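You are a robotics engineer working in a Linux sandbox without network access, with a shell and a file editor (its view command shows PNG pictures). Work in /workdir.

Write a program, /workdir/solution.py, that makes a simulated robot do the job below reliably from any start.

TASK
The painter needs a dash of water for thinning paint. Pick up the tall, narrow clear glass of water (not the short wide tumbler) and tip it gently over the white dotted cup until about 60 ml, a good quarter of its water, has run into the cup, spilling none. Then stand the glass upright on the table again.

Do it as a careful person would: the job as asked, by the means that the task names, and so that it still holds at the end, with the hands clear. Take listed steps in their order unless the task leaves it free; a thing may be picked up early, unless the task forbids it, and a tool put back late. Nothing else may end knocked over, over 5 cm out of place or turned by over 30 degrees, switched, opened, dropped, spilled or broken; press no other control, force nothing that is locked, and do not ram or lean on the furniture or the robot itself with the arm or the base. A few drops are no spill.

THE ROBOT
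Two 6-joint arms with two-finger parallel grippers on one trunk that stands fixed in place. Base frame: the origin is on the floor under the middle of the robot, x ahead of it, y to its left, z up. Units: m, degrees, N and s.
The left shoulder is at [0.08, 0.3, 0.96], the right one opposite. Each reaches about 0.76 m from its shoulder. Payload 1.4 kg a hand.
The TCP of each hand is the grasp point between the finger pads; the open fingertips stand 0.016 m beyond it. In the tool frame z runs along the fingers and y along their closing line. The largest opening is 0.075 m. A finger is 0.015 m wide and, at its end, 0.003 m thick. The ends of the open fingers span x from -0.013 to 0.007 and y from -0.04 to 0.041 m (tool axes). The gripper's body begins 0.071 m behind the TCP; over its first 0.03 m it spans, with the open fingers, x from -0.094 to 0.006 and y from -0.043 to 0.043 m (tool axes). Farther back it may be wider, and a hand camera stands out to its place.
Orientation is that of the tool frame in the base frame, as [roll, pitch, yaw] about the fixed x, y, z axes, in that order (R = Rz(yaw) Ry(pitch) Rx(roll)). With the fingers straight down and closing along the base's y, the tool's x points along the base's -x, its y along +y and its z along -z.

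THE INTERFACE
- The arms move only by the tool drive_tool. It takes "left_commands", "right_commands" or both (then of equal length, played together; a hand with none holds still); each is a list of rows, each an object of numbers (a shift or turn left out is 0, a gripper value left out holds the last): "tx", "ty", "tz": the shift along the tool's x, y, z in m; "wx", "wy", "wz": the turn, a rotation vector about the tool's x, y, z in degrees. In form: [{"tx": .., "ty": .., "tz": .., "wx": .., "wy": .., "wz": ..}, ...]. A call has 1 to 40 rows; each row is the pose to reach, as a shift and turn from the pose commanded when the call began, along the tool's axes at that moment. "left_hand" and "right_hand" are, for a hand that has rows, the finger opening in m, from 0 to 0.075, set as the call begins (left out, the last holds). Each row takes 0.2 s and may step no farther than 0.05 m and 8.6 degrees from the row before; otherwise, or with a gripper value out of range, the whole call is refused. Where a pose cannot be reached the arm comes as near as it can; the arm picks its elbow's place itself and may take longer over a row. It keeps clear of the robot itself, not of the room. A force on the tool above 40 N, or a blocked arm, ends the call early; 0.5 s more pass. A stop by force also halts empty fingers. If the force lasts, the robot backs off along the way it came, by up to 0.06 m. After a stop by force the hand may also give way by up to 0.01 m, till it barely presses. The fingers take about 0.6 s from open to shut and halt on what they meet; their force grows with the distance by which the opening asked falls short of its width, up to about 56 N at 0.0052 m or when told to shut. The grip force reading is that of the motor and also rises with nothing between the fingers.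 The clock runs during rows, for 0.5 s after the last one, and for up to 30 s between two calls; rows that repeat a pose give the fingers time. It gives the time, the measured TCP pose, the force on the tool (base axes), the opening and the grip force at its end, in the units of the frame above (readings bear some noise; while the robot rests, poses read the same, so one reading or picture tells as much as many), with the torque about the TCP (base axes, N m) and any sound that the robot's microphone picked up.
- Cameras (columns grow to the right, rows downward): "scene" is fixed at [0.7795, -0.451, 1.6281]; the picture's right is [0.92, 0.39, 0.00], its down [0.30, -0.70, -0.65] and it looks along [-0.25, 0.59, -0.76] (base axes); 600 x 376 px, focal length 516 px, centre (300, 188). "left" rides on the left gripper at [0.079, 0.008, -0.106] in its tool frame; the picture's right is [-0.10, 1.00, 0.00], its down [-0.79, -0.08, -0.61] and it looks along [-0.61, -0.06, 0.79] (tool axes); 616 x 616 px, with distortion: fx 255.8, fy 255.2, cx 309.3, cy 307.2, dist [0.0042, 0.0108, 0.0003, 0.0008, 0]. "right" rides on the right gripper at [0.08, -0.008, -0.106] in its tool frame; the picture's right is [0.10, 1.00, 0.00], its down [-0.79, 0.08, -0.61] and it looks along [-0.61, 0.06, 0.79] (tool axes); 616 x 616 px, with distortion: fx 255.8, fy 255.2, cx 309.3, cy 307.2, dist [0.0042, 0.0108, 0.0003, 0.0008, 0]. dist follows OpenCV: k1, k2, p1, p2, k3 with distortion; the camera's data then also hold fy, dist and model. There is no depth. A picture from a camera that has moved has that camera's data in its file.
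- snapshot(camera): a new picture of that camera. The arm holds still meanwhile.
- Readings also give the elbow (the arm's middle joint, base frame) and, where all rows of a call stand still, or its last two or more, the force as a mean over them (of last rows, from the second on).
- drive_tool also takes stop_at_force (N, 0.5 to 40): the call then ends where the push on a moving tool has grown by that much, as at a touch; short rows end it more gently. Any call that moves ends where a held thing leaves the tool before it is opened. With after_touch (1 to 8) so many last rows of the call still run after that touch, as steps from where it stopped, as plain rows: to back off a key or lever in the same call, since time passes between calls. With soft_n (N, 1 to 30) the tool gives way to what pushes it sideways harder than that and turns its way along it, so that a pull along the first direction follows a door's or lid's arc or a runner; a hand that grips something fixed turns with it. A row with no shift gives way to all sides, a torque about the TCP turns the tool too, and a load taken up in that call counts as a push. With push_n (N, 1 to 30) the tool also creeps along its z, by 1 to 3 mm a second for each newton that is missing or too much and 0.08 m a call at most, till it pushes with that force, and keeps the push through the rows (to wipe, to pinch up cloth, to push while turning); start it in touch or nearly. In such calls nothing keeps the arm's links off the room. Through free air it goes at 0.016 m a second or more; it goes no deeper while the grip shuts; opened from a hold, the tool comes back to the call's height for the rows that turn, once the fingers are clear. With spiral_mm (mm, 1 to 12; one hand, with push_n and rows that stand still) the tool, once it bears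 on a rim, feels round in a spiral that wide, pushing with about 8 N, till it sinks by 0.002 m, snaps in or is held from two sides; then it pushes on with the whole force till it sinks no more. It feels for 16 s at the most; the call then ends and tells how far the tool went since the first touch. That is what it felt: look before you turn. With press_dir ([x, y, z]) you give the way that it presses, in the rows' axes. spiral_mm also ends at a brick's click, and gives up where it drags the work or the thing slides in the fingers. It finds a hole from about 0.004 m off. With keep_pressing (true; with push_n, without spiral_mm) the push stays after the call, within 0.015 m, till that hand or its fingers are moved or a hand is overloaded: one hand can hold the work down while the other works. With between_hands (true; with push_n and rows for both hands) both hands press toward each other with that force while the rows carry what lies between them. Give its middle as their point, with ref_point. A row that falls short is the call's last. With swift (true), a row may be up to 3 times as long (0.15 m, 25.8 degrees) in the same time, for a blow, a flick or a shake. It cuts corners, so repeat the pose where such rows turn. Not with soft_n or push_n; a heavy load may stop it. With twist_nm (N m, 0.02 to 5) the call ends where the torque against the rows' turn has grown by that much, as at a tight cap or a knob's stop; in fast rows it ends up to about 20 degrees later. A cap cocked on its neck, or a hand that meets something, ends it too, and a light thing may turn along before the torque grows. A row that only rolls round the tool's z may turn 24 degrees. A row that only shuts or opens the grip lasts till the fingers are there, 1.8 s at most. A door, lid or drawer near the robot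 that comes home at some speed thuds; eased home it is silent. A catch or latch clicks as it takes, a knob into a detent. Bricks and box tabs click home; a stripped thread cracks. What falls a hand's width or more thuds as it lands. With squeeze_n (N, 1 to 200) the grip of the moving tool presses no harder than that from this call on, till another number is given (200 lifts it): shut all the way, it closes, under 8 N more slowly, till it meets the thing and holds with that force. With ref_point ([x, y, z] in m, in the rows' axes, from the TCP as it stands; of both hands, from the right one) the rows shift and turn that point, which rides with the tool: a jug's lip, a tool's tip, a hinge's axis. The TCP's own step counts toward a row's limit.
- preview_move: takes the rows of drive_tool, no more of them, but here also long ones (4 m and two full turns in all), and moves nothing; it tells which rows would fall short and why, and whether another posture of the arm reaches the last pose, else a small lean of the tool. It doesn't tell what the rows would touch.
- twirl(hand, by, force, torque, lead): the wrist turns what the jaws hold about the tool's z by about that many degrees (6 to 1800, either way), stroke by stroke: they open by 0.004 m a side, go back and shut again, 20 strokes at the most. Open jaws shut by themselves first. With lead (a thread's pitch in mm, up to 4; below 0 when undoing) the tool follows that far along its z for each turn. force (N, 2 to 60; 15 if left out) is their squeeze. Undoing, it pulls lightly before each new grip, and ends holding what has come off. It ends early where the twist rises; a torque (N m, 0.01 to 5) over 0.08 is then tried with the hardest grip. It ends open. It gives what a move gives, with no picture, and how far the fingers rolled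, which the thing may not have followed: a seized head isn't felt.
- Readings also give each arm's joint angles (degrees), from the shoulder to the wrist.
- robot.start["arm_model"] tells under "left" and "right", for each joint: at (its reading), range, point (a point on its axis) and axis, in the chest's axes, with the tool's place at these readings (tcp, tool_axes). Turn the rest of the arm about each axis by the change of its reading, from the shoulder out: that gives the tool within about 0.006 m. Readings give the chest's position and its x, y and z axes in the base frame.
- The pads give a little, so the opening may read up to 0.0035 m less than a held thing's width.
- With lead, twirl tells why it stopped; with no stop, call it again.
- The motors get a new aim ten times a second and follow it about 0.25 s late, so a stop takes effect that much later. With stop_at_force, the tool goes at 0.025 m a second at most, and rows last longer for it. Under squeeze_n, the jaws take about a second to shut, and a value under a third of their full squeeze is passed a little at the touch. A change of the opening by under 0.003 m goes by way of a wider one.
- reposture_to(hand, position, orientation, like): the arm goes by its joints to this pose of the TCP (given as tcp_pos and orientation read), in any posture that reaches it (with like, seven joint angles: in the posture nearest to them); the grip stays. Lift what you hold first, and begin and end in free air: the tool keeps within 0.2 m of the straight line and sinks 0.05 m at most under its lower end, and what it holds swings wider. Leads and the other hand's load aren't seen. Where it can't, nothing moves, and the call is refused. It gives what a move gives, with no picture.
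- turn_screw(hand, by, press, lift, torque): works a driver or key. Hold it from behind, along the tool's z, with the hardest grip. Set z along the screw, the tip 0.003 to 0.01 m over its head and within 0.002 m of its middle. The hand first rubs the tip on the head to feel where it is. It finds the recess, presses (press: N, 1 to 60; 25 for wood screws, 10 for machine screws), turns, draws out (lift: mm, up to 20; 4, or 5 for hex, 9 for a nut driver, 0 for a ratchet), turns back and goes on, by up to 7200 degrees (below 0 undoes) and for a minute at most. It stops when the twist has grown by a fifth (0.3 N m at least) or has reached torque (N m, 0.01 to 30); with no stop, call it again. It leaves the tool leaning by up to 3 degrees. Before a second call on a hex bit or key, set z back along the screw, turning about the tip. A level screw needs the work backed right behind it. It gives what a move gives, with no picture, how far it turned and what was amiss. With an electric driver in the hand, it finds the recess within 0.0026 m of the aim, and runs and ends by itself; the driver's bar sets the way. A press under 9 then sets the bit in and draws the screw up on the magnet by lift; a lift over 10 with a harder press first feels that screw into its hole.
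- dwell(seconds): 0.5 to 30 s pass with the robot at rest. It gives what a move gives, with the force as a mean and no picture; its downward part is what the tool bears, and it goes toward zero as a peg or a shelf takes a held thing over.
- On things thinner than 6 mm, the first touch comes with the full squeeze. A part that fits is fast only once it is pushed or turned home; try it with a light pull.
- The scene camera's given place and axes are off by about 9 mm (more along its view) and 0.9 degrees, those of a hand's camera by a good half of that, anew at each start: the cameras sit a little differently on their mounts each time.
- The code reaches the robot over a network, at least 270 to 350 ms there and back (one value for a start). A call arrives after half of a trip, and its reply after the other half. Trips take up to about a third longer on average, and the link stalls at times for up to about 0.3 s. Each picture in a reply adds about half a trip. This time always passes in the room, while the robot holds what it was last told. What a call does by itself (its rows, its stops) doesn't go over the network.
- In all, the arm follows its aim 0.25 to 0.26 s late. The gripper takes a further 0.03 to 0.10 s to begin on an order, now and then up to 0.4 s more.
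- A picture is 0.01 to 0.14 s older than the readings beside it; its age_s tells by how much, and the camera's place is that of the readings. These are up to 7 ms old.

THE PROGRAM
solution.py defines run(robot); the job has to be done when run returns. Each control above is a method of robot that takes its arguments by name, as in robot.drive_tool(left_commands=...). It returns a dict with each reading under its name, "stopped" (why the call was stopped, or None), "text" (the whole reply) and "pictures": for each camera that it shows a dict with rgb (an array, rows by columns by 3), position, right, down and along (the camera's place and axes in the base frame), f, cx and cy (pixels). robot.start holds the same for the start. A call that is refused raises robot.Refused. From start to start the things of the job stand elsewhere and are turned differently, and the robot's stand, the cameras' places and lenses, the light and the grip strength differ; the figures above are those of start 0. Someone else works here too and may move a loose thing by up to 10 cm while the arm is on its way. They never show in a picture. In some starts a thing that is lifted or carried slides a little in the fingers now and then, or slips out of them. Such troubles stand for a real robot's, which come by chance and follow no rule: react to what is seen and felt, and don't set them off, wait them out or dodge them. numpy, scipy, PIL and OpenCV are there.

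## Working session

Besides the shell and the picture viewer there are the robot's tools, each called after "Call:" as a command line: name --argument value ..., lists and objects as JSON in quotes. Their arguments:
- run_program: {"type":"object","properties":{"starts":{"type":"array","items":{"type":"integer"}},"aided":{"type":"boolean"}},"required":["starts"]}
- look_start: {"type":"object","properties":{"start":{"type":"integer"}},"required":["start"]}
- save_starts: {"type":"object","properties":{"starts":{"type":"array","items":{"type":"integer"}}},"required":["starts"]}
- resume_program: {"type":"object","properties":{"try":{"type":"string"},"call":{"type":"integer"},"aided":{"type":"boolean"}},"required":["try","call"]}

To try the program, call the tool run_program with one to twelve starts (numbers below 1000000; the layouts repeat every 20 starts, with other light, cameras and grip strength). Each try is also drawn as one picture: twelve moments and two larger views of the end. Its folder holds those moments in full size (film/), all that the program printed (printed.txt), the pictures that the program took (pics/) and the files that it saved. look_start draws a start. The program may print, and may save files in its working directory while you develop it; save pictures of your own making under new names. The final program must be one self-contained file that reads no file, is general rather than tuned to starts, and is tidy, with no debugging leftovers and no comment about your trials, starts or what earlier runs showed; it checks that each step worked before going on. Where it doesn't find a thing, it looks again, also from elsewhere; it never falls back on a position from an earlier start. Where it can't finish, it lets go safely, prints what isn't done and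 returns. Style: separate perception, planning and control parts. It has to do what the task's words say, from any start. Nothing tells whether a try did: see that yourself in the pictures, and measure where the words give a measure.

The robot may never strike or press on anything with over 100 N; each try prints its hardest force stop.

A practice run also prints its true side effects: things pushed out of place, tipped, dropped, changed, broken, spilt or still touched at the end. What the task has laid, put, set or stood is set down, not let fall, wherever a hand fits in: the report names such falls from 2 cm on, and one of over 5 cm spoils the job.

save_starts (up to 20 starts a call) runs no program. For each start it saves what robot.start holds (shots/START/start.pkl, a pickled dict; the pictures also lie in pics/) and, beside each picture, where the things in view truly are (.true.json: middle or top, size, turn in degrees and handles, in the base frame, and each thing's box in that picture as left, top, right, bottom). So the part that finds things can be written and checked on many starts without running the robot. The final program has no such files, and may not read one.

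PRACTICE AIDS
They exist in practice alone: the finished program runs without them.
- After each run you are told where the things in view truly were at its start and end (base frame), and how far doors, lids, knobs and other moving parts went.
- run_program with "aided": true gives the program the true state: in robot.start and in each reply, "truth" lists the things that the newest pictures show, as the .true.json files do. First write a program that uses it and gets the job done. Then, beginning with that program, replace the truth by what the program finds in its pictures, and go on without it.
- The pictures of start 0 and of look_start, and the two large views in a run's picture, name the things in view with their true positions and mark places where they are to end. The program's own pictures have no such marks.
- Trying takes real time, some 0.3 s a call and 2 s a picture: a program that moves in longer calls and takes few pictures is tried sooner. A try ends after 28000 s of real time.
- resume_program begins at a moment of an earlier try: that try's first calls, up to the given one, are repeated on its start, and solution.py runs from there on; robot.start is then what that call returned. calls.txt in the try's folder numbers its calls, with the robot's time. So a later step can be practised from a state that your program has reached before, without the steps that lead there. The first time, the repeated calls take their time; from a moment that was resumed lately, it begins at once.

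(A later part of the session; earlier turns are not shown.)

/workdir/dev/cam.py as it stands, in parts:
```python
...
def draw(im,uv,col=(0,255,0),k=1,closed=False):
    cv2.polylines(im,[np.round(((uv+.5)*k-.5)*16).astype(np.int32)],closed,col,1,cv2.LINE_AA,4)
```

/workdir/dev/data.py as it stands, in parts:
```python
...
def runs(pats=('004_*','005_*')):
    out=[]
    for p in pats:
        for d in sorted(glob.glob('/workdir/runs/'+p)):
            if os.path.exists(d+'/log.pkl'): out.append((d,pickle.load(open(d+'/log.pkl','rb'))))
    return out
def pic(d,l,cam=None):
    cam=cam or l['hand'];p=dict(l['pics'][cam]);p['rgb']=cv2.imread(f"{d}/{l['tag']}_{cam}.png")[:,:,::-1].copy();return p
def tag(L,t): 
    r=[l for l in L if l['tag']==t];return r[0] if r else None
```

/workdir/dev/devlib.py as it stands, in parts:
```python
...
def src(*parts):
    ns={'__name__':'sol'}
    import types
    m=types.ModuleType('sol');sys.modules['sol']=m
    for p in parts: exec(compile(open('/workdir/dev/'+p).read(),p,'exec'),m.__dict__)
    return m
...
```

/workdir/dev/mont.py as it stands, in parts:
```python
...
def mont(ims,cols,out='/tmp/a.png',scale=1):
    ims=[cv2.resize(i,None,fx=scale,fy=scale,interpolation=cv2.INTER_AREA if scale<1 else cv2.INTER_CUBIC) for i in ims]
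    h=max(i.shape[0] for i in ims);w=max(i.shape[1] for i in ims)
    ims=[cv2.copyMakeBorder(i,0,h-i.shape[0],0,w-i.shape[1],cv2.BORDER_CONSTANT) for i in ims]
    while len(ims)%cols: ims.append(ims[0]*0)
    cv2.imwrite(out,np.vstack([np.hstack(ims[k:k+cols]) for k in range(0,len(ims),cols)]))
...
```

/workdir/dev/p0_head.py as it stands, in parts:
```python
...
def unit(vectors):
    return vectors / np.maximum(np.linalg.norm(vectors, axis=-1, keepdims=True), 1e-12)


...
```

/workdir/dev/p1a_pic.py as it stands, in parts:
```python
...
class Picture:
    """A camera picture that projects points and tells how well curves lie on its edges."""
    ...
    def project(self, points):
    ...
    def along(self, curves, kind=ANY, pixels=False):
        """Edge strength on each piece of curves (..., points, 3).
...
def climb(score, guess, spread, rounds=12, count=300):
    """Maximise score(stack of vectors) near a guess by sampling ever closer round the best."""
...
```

```bash
cd /workdir; cat dev/p3_arm.py dev/dev_log.py dev/e3.py dev/devlib.py dev/data.py dev/mont.py dev/cam.py dev/f1.py
```

```text
# ------------------------------------------------------------------- control

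class Halt(Exception):
    """A step did not work."""


class Arm:
    """Moves one soft arm so that its readings follow the wanted poses."""

    FRICTION = np.array([0.22, 0.75, 0.5, 0.8, 0.4, 0.25])  # degrees by which a joint trails

    def __init__(self, robot, hand):
        self.robot, self.hand = robot, hand
        self.chain = Chain(robot.start, hand)
        self.reply = robot.start
        self.weight, self.centre = 0.0, np.zeros(3)
        self.lead, self.bias = np.zeros(6), np.zeros(6)
        self.q = self.chain.home
        self.command = self.tool

    @property
    def tool(self):
        angles = self.reply[f"{self.hand}_orientation"]
        return pose(Rotation.from_euler("xyz", angles, degrees=True).as_matrix(),
                    self.reply[f"{self.hand}_tcp_pos"])

    @property
    def width(self):
        return self.reply[f"{self.hand}_width"]

    def _note(self, reply):
        self.reply = reply
        seed = np.array(reply[f"{self.hand}_joint angles"])[self.chain.joints]
        self.q = self.chain.inverse(self.tool[None], seed)[0][0]

    def reposture(self, tool):
        angles = Rotation.from_matrix(tool[:3, :3]).as_euler("xyz", degrees=True)
        self._note(self.robot.reposture_to(hand=self.hand, position=tool[:3, 3].tolist(),
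                                           orientation=angles.tolist()))
        self.command, self.lead, self.bias = tool, np.zeros(6), np.zeros(6)

    def _send(self, commands, **options):
        for first in range(0, len(commands), 40):
            part = commands[first:first + 40]
            steps = np.linalg.inv(self.command) @ part
            rows = [dict(zip(("tx", "ty", "tz", "wx", "wy", "wz"), row))
                    for row in np.hstack([steps[:, :3, 3], rotvec(steps[:, :3, :3])]).tolist()]
            self._note(self.robot.drive_tool(**{f"{self.hand}_commands": rows}, **options))
            self.command = part[-1]
            if self.reply["stopped"]:
                raise Halt(f"the {self.hand} arm was stopped: {self.reply['stopped']}")

    def run_joints(self, path, weight=None, learn=True):
        """Follow joint vectors, leading each joint by its sag and friction."""
        weight = self.weight if weight is None else weight
        leads, moves = [], np.diff(np.vstack([self.q, path]), axis=0)
        for move in moves:
            self.lead = np.clip(self.lead + 3 * move, -self.FRICTION, self.FRICTION)
            leads.append(self.lead)
        weights = np.linspace(self.weight, weight, len(path) + 1)[1:]
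        aims = path + leads + self.bias - self.chain.sag(path, weights, self.centre)
        self.weight = weight
        self.dbg = dict(qd=path[-1], qc=aims[-1], lead=self.lead, bias=self.bias)
        self._send(self.chain.forward(aims)[0])
        if learn:
            self.bias = np.clip(self.bias + 0.6 * (path[-1] - self.q), -2.5, 2.5)

    def run(self, tools, **options):
        path, reached = self.chain.inverse(tools, self.q)
        if not reached.all():
            raise Halt(f"the {self.hand} arm cannot reach where it has to go")
        self.run_joints(path, **options)

    def line(self, tool, step=0.015, swing=4.0, **options):
        self.run(between(self.tool, tool, step, swing), **options)

    def swing_to(self, tool):
        """Go by the joints, in free air."""
        goal, _ = self.chain.inverse(tool[None])
        count = int(np.abs(goal[0] - self.q).max() / 5) + 2
        self.run_joints(np.linspace(self.q, goal[0], count + 1)[1:])

    def fingers(self, width, rows=4):
        self._send(np.repeat(self.command[None], rows, 0), **{f"{self.hand}_hand": width})


import pickle
LOG=[]
def things(rep):
    return {x['name']:x for x in rep.get('truth') or []}
def note(A,tag,cams=(),**more):
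    tr={};pics={}
    for c in cams:
        r=A.robot.snapshot(camera=c);tr.update(things(r));p=r['pictures'][c];pics[c]={k:v for k,v in p.items() if k!='rgb'}
        cv2.imwrite(f'{tag}_{c}.png',p['rgb'][:,:,::-1])
    tr={k:v for k,v in tr.items() if k in('tall glass','dotted coffee cup')}
    LOG.append(dict(tag=tag,hand=A.hand,tool=A.tool,q=A.q,dbg=getattr(A,'dbg',None),truth=tr,pics=pics,W=A.weight,rep={k:v for k,v in A.reply.items() if k not in('pictures','truth')},**more))
    pickle.dump(LOG,open('log.pkl','wb'))
    return tr
def gc(d):
    g=np.array(d['tall glass']['centre']);g[2]=.76
    c=np.array(d['dotted coffee cup']['centre']);c[2]=.76;h=d['dotted coffee cup']['yaw']-90
    c-=0.015*heading(h)
    return g,Cup(c,h)
def run(robot):
    g,cup=gc(things(robot.start))
    arms={h:Arm(robot,h) for h in('left','right')}
    P=plan_job({h:a.chain for h,a in arms.items()},g,cup)
    A=arms[P.hand]
    for h,a in arms.items():
        s=1 if h=='left' else -1
        a.reposture(pose(turn(Z_AXIS,s*25 if a is not A else 0)@turn(Y_AXIS,170),(0.30,s*(0.42 if a is not A else 0.3),0.98)))
    tr=note(A,'park',['scene'],plan=(P.yaw,P.grip,P.pour.direction,P.pour.spin,P.pour.rise))
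    G=upright(g,P.yaw)
    at=lambda d,z=0: G@pose(position=(-d,0,z))@P.grip
    A.swing_to(at(0.13,0.09));note(A,'far',[P.hand])
    A.line(at(0.10,0.01));tr=note(A,'pre',[P.hand,'scene'])
    g,cup=gc(tr);G=upright(g,P.yaw)
    A.line(at(0.10,0.0));
    A.line(at(0.055),step=0.01);note(A,'near',[P.hand])
    A.line(at(0.0),step=0.01);note(A,'at',[P.hand])
    A.fingers(0.0);tr=note(A,'grip',[P.hand,'scene'])
    g,cup=gc(tr);G=upright(g,P.yaw)
    X=np.linalg.inv(G)@A.tool;A.centre=np.linalg.inv(X)[:3]@(0,0,0.058,1)
    A.run(np.repeat(A.tool[None],4,0),weight=5.0,learn=False)
    A.line(G@pose(position=(0,0,0.035))@X,step=0.01);tr=note(A,'lift',[P.hand],X=X)
    A.line(P.pour.poses(cup,[0])[0]@X);tr=note(A,'t0',[P.hand,'scene'])
    cup=gc(tr)[1]
    A.run(P.pour.poses(cup,np.arange(3,31,3))@X);note(A,'t30',[P.hand])
    A.run(P.pour.poses(cup,np.arange(32,46,2))@X);note(A,'t44',[P.hand])
    A.run(P.pour.poses(cup,np.arange(45,56,2))@X);note(A,'t55',[P.hand,'scene'])
    A.run(P.pour.poses(cup,np.linspace(55,70,9)[1:])@X);note(A,'t70',[P.hand])
    A.run(P.pour.poses(cup,np.linspace(70,0,25)[1:])@X,weight=4.4);note(A,'b0',[P.hand,'scene'])
    A.line(G@pose(position=(0,0,0.03))@X);note(A,'back',[P.hand])
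    A.line(G@X,step=0.005,learn=False)
    A.run(np.repeat((G@X)[None],4,0),weight=0.0,learn=False);note(A,'down',[P.hand])
    A.fingers(0.075)
    A.line(at(0.09,0.01),step=0.01);note(A,'away',[P.hand,'scene'])
import json,pickle,sys,os,time
import numpy as np
np.set_printoptions(precision=3,suppress=True,linewidth=200)
def src(*parts):
    ns={'__name__':'sol'}
    import types
    m=types.ModuleType('sol');sys.modules['sol']=m
    for p in parts: exec(compile(open('/workdir/dev/'+p).read(),p,'exec'),m.__dict__)
    return m
def truth(i):
    d={}
    for c in ('left','right','scene'):
        t=json.load(open(f'/workdir/shots/{i}/pics/000_{c}.true.json'))
        d.update({x['name']:x for x in t['things']})
    return gc(d)
def gc(d):
    g=np.array(d['tall glass']['centre']);g[2]=.76
    c=np.array(d['dotted coffee cup']['centre']);c[2]=.76;h=d['dotted coffee cup']['yaw']-90
    c[:2]-=0.015*np.array([np.cos(np.radians(h)),np.sin(np.radians(h))])
    return g,c,(h+180)%360-180
def start(i): return pickle.load(open(f'/workdir/shots/{i}/start.pkl','rb'))
from devlib import *
import glob,cv2
def runs(pats=('004_*','005_*')):
    out=[]
    for p in pats:
        for d in sorted(glob.glob('/workdir/runs/'+p)):
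            if os.path.exists(d+'/log.pkl'): out.append((d,pickle.load(open(d+'/log.pkl','rb'))))
    return out
def pic(d,l,cam=None):
    cam=cam or l['hand'];p=dict(l['pics'][cam]);p['rgb']=cv2.imread(f"{d}/{l['tag']}_{cam}.png")[:,:,::-1].copy();return p
def tag(L,t): 
    r=[l for l in L if l['tag']==t];return r[0] if r else None
import cv2,sys,numpy as np
def mont(ims,cols,out='/tmp/a.png',scale=1):
    ims=[cv2.resize(i,None,fx=scale,fy=scale,interpolation=cv2.INTER_AREA if scale<1 else cv2.INTER_CUBIC) for i in ims]
    h=max(i.shape[0] for i in ims);w=max(i.shape[1] for i in ims)
    ims=[cv2.copyMakeBorder(i,0,h-i.shape[0],0,w-i.shape[1],cv2.BORDER_CONSTANT) for i in ims]
    while len(ims)%cols: ims.append(ims[0]*0)
    cv2.imwrite(out,np.vstack([np.hstack(ims[k:k+cols]) for k in range(0,len(ims),cols)]))
if __name__=='__main__':
    cols=int(sys.argv[1]);sc=float(sys.argv[2])
    mont([cv2.imread(f) for f in sys.argv[3:]],cols,scale=sc)
import numpy as np, cv2, json
class Cam:
    def __init__(s,p):
        s.pos=np.array(p['position'],float);R=np.array([p['right'],p['down'],p['along']],float).T
        U,_,V=np.linalg.svd(R);s.R=U@V
        s.f=np.array([p['f'],p.get('fy',p['f'])]);s.c=np.array([p['cx'],p['cy']]);s.d=np.array(p.get('dist',np.zeros(5)),float);s.rgb=p.get('rgb')
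    def proj(s,P):
        c=(np.asarray(P)-s.pos)@s.R;x=c[...,0]/c[...,2];y=c[...,1]/c[...,2];r=x*x+y*y
        k1,k2,p1,p2,k3=s.d;g=1+r*(k1+r*(k2+r*k3))
        return np.stack([x*g+2*p1*x*y+p2*(r+2*x*x),y*g+p1*(r+2*y*y)+2*p2*x*y],-1)*s.f+s.c
def load(path):
    p=json.load(open(path+'.json'));p['rgb']=cv2.imread(path+'.png')[:,:,::-1].copy();return Cam(p)
def circ(c,r,z,n=60):
    a=np.linspace(0,2*np.pi,n);return np.c_[c[0]+r*np.cos(a),c[1]+r*np.sin(a),np.full(n,z)]
def draw(im,uv,col=(0,255,0),k=1,closed=False):
    cv2.polylines(im,[np.round(((uv+.5)*k-.5)*16).astype(np.int32)],closed,col,1,cv2.LINE_AA,4)
from data import *;from mont import *;from cam import draw
S=src('p0_head.py','p1a_pic.py')
from scipy.optimize import least_squares,minimize
R=runs()
d,L=R[4];l=tag(L,'far');P=S.Picture(pic(d,l));P.frame=np.linalg.inv(l['tool'])@P.frame
print(P.frame)
px=lambda X,Y:np.array([90+(X+.5)/1.7-.5,240+(Y-510+.5)/1.7-.5])
inner=[((261,602),(483,583)),((266,660),(485,645)),((265,800),(508,790))]
outer=[((249,598),(492,579)),((218,648),(530,622)),((120,742),(640,710))]
def solve(pair,fix,val,off):
    def f(p):
        return np.r_[P.project(np.array([p[0],-p[1],p[2]])+off)-px(*pair[0]),P.project(np.array([p[0],p[1],p[2]])+off)-px(*pair[1]),1e5*(p[fix]-val)]
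    r=least_squares(f,[0,.04,0]);return r.x,r.cost
best=min((sum(solve(p,1,.0375,np.array([0,y,0]))[1] for p in inner),y) for y in np.arange(-.008,.008,.0005));print(best)
off=np.array([0,best[1],0])
I=np.array([solve(p,1,.0375,off)[0] for p in inner]);print(I*1000)
O=np.array([solve(p,0,I[0,0]+.002,off)[0] for p in outer]);print(O*1000)
pics=[]
for d,L in R:
    l=tag(L,'far');P=S.Picture(pic(d,l));P.frame=np.linalg.inv(l['tool'])@P.frame;pics.append(P)
def dens(V,n=12): return np.vstack([np.linspace(a,b,n,endpoint=False) for a,b in zip(V[:-1],V[1:])]+[V[-1:]])
def sc(P,V,sh):
    C=dens(V);a=C+sh[:,None];b=(C*[1,-1,1])[::-1]+sh[:,None]
    return (P.along(a,1).mean(1)+P.along(b,1).mean(1))/2
V=np.vstack([O[::-1],I])
for it in range(3):
    sh=[S.climb(lambda x:sc(P,V,x),[0,0,0],[.004]*3,15,600) for P in pics]
    print(np.round([s[1] for s in sh],2));sh=np.array([s[0] for s in sh]);print((sh*1000).round(1).T)
    m=sh.mean(0)*[1,0,1];V=V+m;sh-=m
    def tot(x):
        W=V.copy();W[:3,1:]+=x[:6].reshape(3,2);W[3:,::2]+=x[6:].reshape(3,2);return W
    r=minimize(lambda x:-sum(sc(P,tot(x/1000),s[None])[0] for P,s in zip(pics,sh))+.01*x@x,np.zeros(12),method='Powell');V=tot(r.x/1000)
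print(V.round(4).tolist())
ims=[]
for P,s in list(zip(pics,sh))[:6]:
    im=cv2.resize(P.rgb[:,:,::-1].astype(np.uint8),None,fx=2,fy=2)
    for sg in(1,-1): draw(im,P.project(V*[1,sg,1]+s),k=2)
    ims.append(im[500:850,280:950])
mont(ims,2)
```

```bash
cd /workdir; ls runs/005_start24; cd dev; python mont.py 4 0.65 ../runs/005_start24/{pre,near,at,grip,lift,t0,t30,t44,t55,t70,b0,away}_*t.png; cat an1.py
```

```text
at_left.png
away_left.png
away_scene.png
b0_left.png
b0_scene.png
back_left.png
calls.txt
down_left.png
far_left.png
film
film.png
grip_left.png
grip_scene.png
lift_left.png
log.pkl
near_left.png
park_scene.png
pics
pre_left.png
pre_scene.png
printed.txt
solution.py
t0_left.png
t0_scene.png
t30_left.png
t44_left.png
t55_left.png
t55_scene.png
t70_left.png
from devlib import *
import glob
S=src('p0_head.py')
for d in sys.argv[1:]:
    L=pickle.load(open(d+'/log.pkl','rb'));print(d,L[0]['hand'],'pitch',round(np.degrees(np.arcsin(-L[0]['plan'][1][2,2]))),L[0]['plan'][2:])
    X=[l['X'] for l in L if 'X' in l];X=X[0] if X else None
    for l in L[1:]:
        if l['tag'] in('far','pre','near','away','t44'):continue
        g=l['truth'].get('tall glass');dq=l['q']-l['dbg']['qd']
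        s=f"{l['tag']:5s} dq {dq.round(1)}"
        if l['tag']=='at': s+=f" q {l['q'].round()} g {g['centre']} {g['tilt']}"
        elif g and X is not None:
            G=l['tool']@np.linalg.inv(X);c=S.carry(G,np.array([[0,0,.075]]))[0]
            tilt=np.degrees(np.arccos(min(1,G[2,2])))
            s+=f" t-r {((np.array(g['centre'])-c)*1000).round()} tilt {tilt:.1f} true {g['tilt']} w {l['rep'][l['hand']+'_width']}"
        else: s+=f" g {g['centre']} {g['tilt']} w {l['rep'][l['hand']+'_width']}"
        print(' ',' '.join(s.split()).replace('. ',' '))
```

View /tmp/a.png

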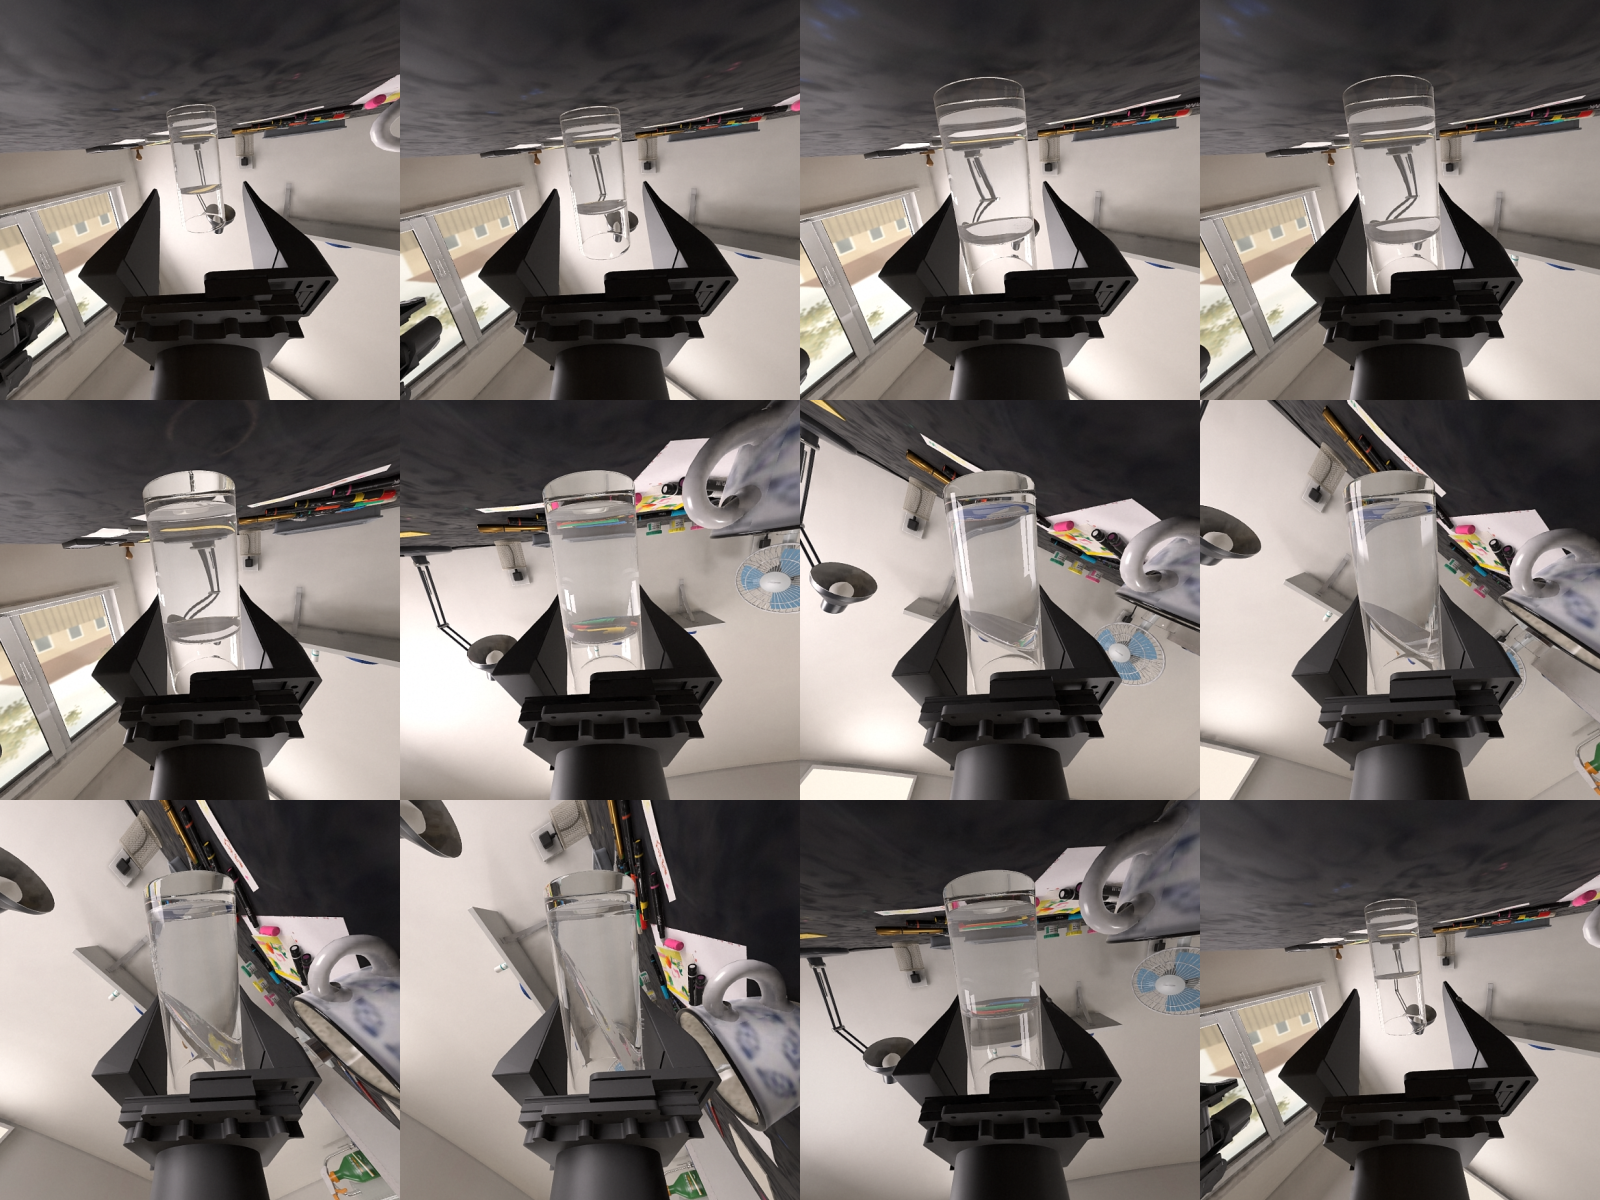

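```bash
cd /workdir/dev; cat > z1.py <<'E'
from data import *;from mont import *
R=runs()
ims=[]
for k,t in ((4,'near'),(4,'at'),(0,'near'),(0,'at'),(6,'near'),(6,'at')):
    d,L=R[k];l=tag(L,t);im=pic(d,l)['rgb'][:,:,::-1];print(d,t)
    ims.append(im[90:470,190:430])
mont(ims,3,scale=2.2)
E
python z1.py; cat ../shots/0/pics/000_scene.true.json | head -c 1500
```

```text
/workdir/runs/005_start24 near
/workdir/runs/005_start24 at
/workdir/runs/004_start20 near
/workdir/runs/004_start20 at
/workdir/runs/005_start29 near
/workdir/runs/005_start29 at
{"time_s": 0.0, "things": [{"name": "tall glass", "centre": [0.728, -0.018, 0.835], "size": [0.064, 0.062, 0.15], "yaw": -131.0, "tilt": 0, "foot_top_z": [0.76, 0.91], "box": [340, 264, 386, 339]}, {"name": "dotted coffee cup", "centre": [0.614, 0.138, 0.798], "size": [0.099, 0.129, 0.076], "yaw": -88.0, "tilt": 0, "foot_top_z": [0.76, 0.836], "box": [307, 197, 363, 249]}, {"name": "painting table", "top": [0.87, 0.2, 0.76], "size": [1.56, 0.86], "yaw": -90.0}, {"name": "title card", "centre": [0.725, -0.375, 0.762], "corners": [[0.765, -0.437, 0.76], [0.761, -0.31, 0.76], [0.685, -0.313, 0.76], [0.689, -0.44, 0.76]], "top_z": 0.763, "own_corners": [[0.685, -0.313, 0.76], [0.689, -0.44, 0.76], [0.765, -0.437, 0.76], [0.761, -0.31, 0.76]], "lies_open": 1.0}, {"name": "eraser", "centre": [0.75, -0.27, 0.766], "size": [0.062, 0.022, 0.012], "yaw": -164.0, "tilt": 0, "foot_top_z": [0.76, 0.772]}, {"name": "daisy sketch card", "centre": [0.74, -0.185, 0.762], "corners": [[0.795, -0.153, 0.76], [0.691, -0.144, 0.76], [0.684, -0.217, 0.76], [0.789, -0.226, 0.76]], "top_z": 0.763, "own_corners": [[0.691, -0.144, 0.76], [0.684, -0.217, 0.76], [0.789, -0.226, 0.76], [0.795, -0.153, 0.76]], "lies_open": 1.0}, {"name": "plum paint marker",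 "centre": [0.794, 0.263, 0.767], "size": [0.012, 0.012, 0.124], "yaw": -125.0, "tilt": 89, "foot_top_z": [0.76, 0.774], "box": [410, 208, 441, 237]}, {"name": "ink pad", "centre": [0.76, -0.525, 0.768], "size": [0.11, 0.144, 0.016], "yaw": -90.0, "tilt
```

View /tmp/a.png

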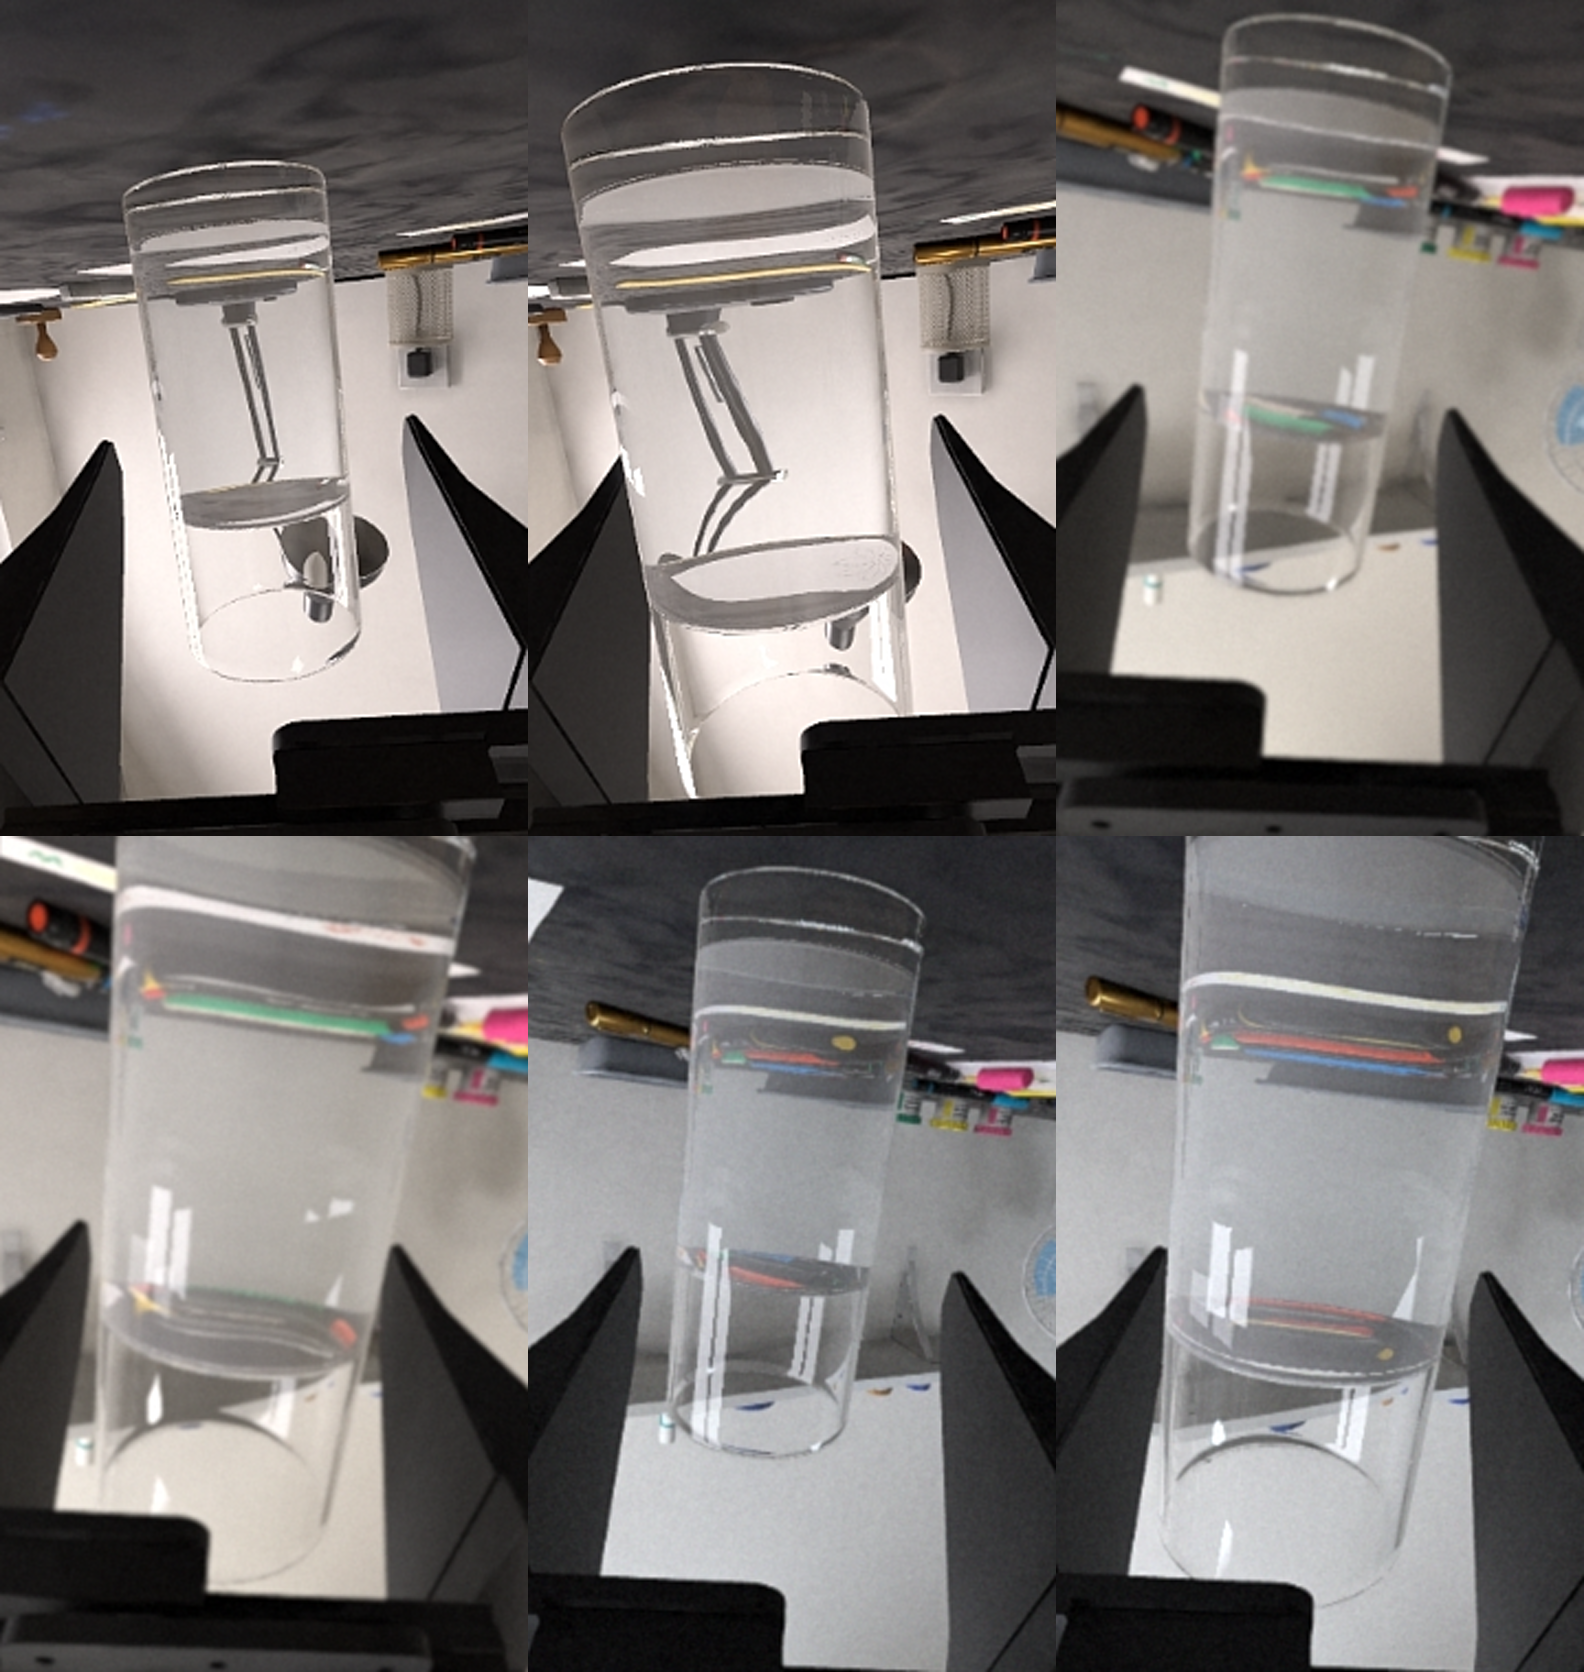

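```bash
cd /workdir/dev; cat > g1.py <<'E'
from data import *;from mont import *;from cam import draw
S=src('p0_head.py','p1a_pic.py');globals().update({k:v for k,v in S.__dict__.items() if not k.startswith('__')})
R=runs()
for d,L in R:
    s=[]
    for l in L:
        for n,t in l['truth'].items():
            if n[0]=='d' or l['tag'] in('park','far','pre','near','at'): s.append((n[0],tuple(t['centre'][:2])))
    print(d[-2:],sorted(set(s)))
class Round:
    def __init__(s,feet,axes,eye):
        s.feet,s.axes=feet,unit(axes);flat=eye-feet;s.h=(flat*s.axes).sum(-1);flat=flat-s.axes*s.h[:,None]
        s.front=unit(flat);s.side=np.cross(s.axes,s.front);s.range=np.linalg.norm(flat,axis=-1)
    def pts(s,r,z,a):
        r,z,a=[np.atleast_2d(v)[...,None] for v in(r,z,a)]
        return s.feet[:,None]+z*s.axes[:,None]+r*(np.cos(a)*s.front[:,None]+np.sin(a)*s.side[:,None])
def curves(Rn,g):
    r0,r1,zb,lev,z0=g;rad=lambda z:r0+(r1-r0)*z/.15
    half=np.arccos(np.clip(rad(Rn.h)/Rn.range,0,1))[:,None];sp=np.linspace(-.85,.85,25);z=np.linspace(.004,.146,40)
    return dict(foot=Rn.pts(r0,z0,half*sp),bot=Rn.pts(rad(zb)-.0015,zb,half*sp),s1=Rn.pts(rad(z),z,half),s2=Rn.pts(rad(z),z,-half),
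       rim=Rn.pts(r1-.0007,.1495,np.linspace(0,2*np.pi,49)),wat=Rn.pts(rad(lev)-.0015,lev,half*sp))
def place(P,foot,x):
    Rm=Rotation.from_rotvec(x[:,:3],degrees=True).as_matrix()
    v=foot-P.position;v=v*[1,1,0]*(1+x[:,3:4])+[0,0,1]*(v[2]+x[:,4:5])
    return Round(P.position+(Rm@v[...,None])[...,0],Rm[:,:,2],P.position)
W=dict(foot=1,bot=.6,s1=1,s2=1,rim=1.2,wat=.6)
def score(P,Rn,g,det=False):
    c=curves(Rn,g);v={k:P.along(c[k]).mean(1) for k in c}
    return v if det else sum(W[k]*v[k] for k in v)/sum(W.values())
if __name__=='__main__':
  g=np.array([.0285,.0315,.016,.097,.0005]);fits=[]
  for d,L in R:
    for t in('pre','near'):
        l=tag(L,t);P=Picture(pic(d,l));foot=np.array(l['truth']['tall glass']['centre']);foot[2]=.76
        rs=np.random.default_rng(1);X=rs.normal(size=(20000,5))*[3,3,3,.04,.005];v=score(P,place(P,foot,X),g)
        b=max((climb(lambda x:score(P,place(P,foot,x),g),X[i],[.7,.7,.7,.015,.003]) for i in np.argsort(-v)[:6]),key=lambda r:r[1])
        P.edges=P.edges[:1].astype(np.float32);fits.append([P,foot,b[0],b[1]]);print(d[-2:],t,b[0],b[1].round(2))
  from scipy.optimize import minimize
  for it in range(4):
    good=[f for f in fits if f[3]>np.median([f[3] for f in fits])-.05]
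    for f in good:
        gg=g.copy()
        def sc(x): return np.array([score(f[0],place(f[0],f[1],y[None,:5]),np.r_[y[5:],.0005])[0] for y in x])
        b=climb(sc,np.r_[f[2],g[:4]],[.1,.1,.1,.004,.0005,.0003,.0003,.0007,.001],10,120);f.append(b[0][5:])
    G=np.array([f[-1] for f in good]);g[:4]=np.median(G,0);print(g*1000,G.std(0)*1000)
    for f in fits: f[2],f[3]=climb(lambda x:score(f[0],place(f[0],f[1],x),g),f[2],[.3,.3,.3,.008,.002])
  ims=[]
  for P,foot,x,*_ in fits:
    im=cv2.resize(P.rgb[:,:,::-1].astype(np.uint8),None,fx=2,fy=2);c=curves(place(P,foot,x[None]),g)
    for k in c: draw(im,P.project(c[k][0]),k=2)
    u=P.project(foot+[0,0,.07]).astype(int)*2
    ims.append(im[140:880,460:780])
  mont(ims,7,scale=.72)
E
time python g1.py
```

```text
20 [('d', (0.614, 0.138)), ('t', (0.728, -0.018))]
22 [('d', (0.543, 0.248)), ('t', (0.518, -0.053)), ('t', (0.524, -0.055))]
25 [('d', (0.593, 0.153)), ('t', (0.539, 0.023))]
21 [('d', (0.602, 0.161)), ('t', (0.594, 0.041))]
24 [('d', (0.609, 0.207)), ('t', (0.551, -0.029))]
26 [('d', (0.629, 0.2)), ('t', (0.649, 0.079)), ('t', (0.652, 0.081))]
29 [('d', (0.542, 0.162)), ('t', (0.556, -0.084))]
31 [('d', (0.557, 0.076)), ('t', (0.534, -0.072))]
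35 [('d', (0.626, 0.006)), ('t', (0.625, -0.195))]
38 [('d', (0.596, 0.25)), ('t', (0.747, 0.027)), ('t', (0.748, 0.027))]
20 pre [ 1.99   1.452 -2.39  -0.001 -0.008] 0.43
20 near [ 1.325  1.942 -2.569  0.001 -0.005] 0.41
22 pre [-1.202  5.001  1.541  0.005 -0.006] 0.44
22 near [-1.239  3.844  2.82   0.089 -0.003] 0.41
25 pre [-0.612  2.292  0.696  0.006  0.005] 0.47
25 near [-0.295  2.49  -0.07   0.009  0.006] 0.48
21 pre [2.787 2.146 3.334 0.079 0.006] 0.38
21 near [1.571 2.962 3.771 0.043 0.008] 0.4
24 pre [-0.56   0.142 -2.004  0.004  0.01 ] 0.48
24 near [-0.787  0.026 -2.322  0.006  0.009] 0.48
26 pre [3.491 0.039 3.667 0.003 0.021] 0.45
26 near [ 3.593 -0.173  4.41   0.011  0.019] 0.42
29 pre [ 0.143  2.455 -0.078 -0.027 -0.008] 0.44
29 near [-0.038  3.018 -0.691 -0.033 -0.006] 0.42
31 pre [-0.921 -5.922  0.418  0.005 -0.013] 0.4
31 near [-4.346 -2.974 -0.121 -0.006  0.005] 0.46
35 pre [-0.138 -1.068  1.657  0.016 -0.003] 0.4
35 near [-0.33  -1.768  0.988  0.033 -0.004] 0.42
38 pre [-4.322 -0.121 -1.078 -0.022  0.015] 0.5
38 near [-3.738 -0.082 -2.348 -0.028  0.015] 0.55
[28.913 31.611 13.848 96.796  0.5  ] [0.449 0.277 1.446 0.527]
[29.311 31.506 13.644 96.677  0.5  ] [0.294 0.351 0.258 0.42 ]
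[29.567 31.491 13.644 96.798  0.5  ] [0.209 0.358 0.218 0.583]
[29.647 31.527 13.645 96.919  0.5  ] [0.173 0.308 0.215 0.552]
real	1m39.604s
user	1m36.531s
sys	0m3.625s
```

View /tmp/a.png

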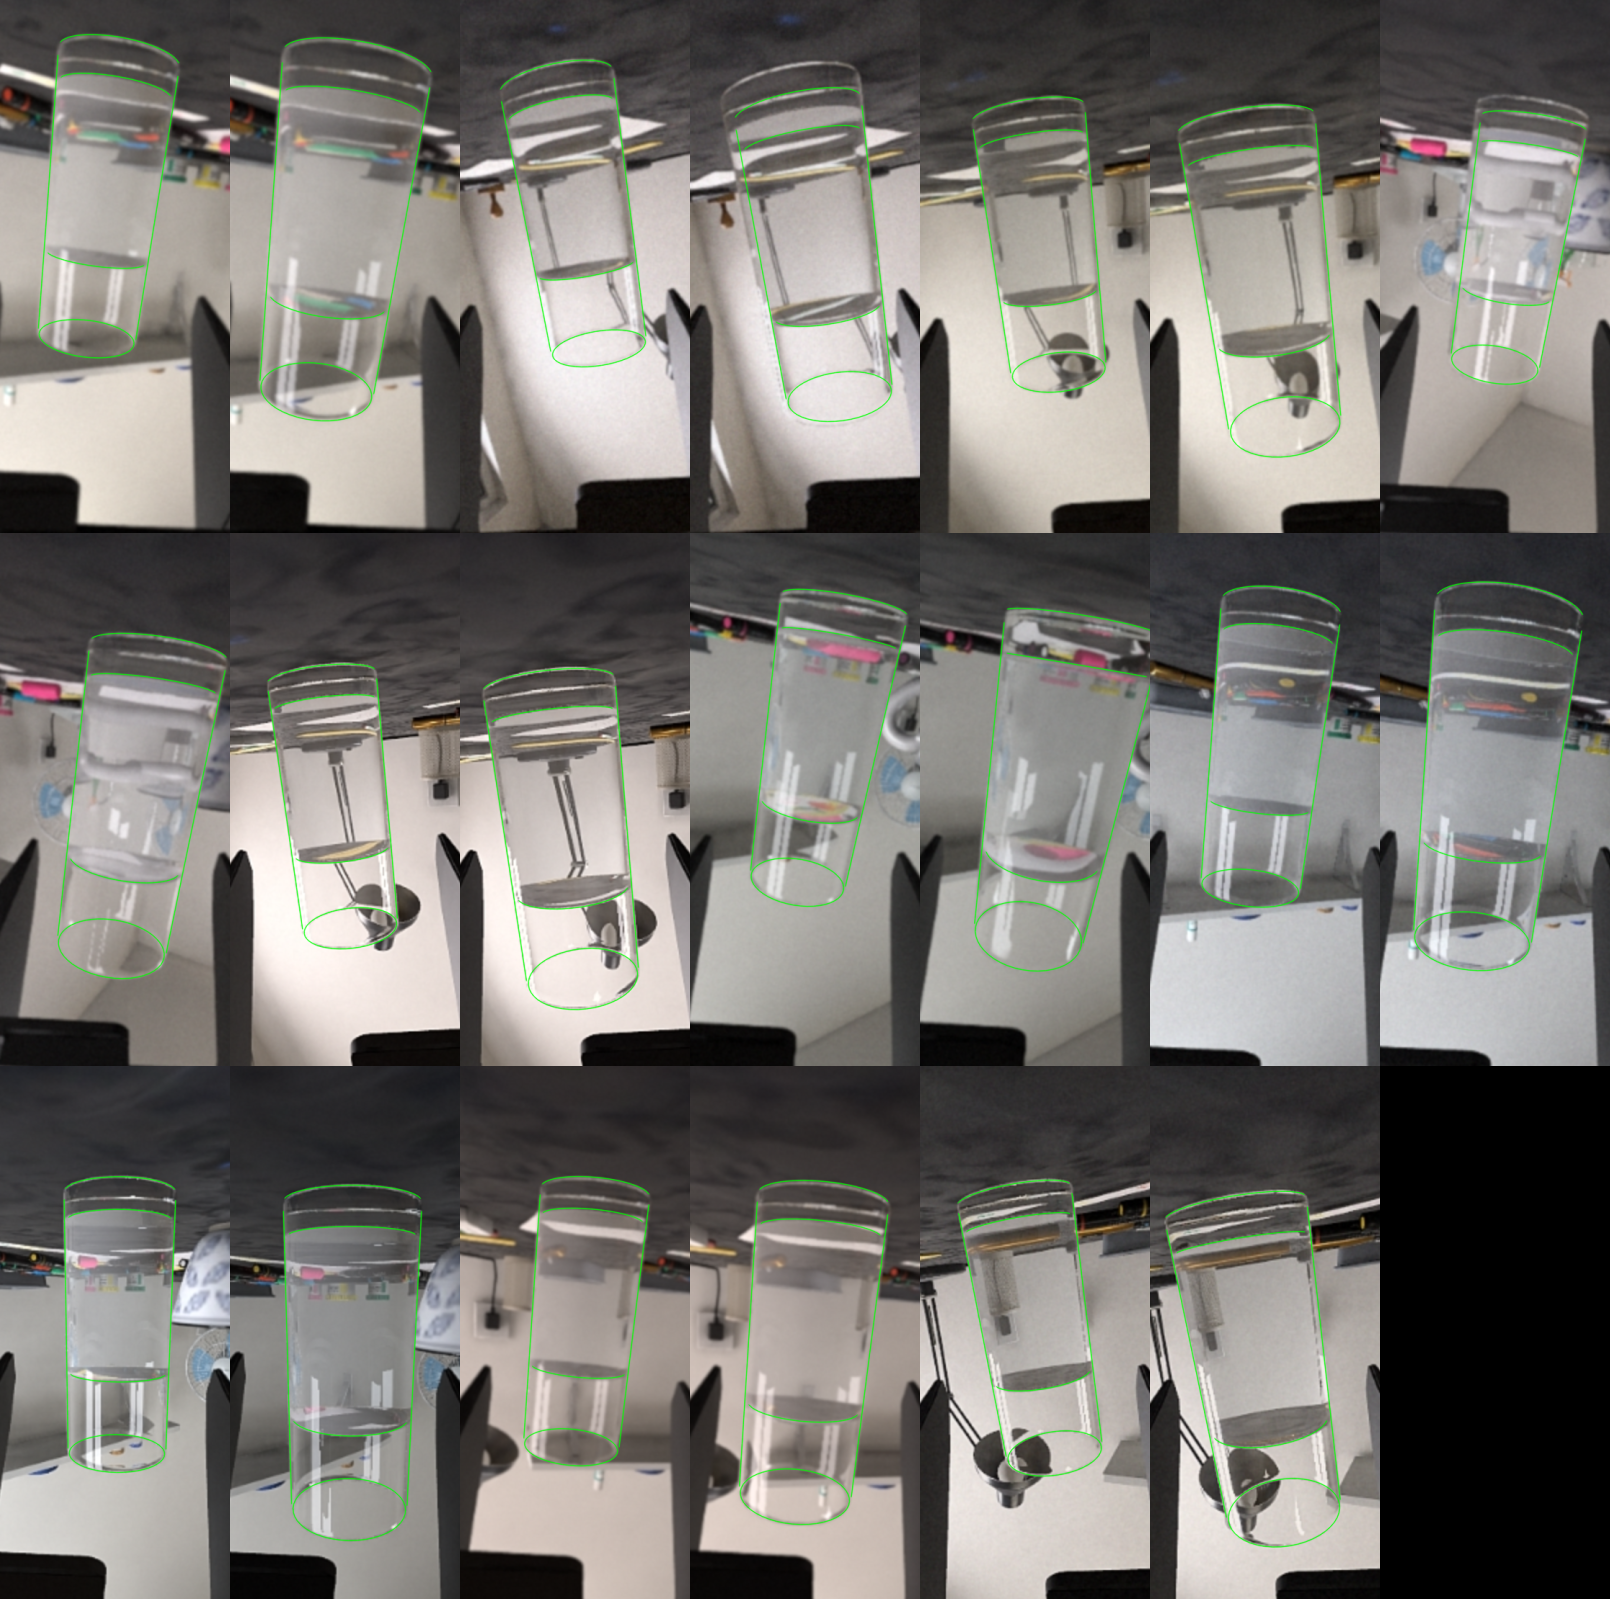

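```bash
cd /workdir/dev; cat > z1.py <<'E'
from data import *;from mont import *
R=runs()
ims=[]
for k in (0,1,2,6,7):
  for t in ('grip','lift','t0','t30','t55','b0','back'):
    d,L=R[k];l=tag(L,t);im=pic(d,l)['rgb'][:,:,::-1]
    ims.append(im[40:440,195:425])
mont(ims[:28],7,scale=1)
E
python z1.py
```

```text
(no output)
```

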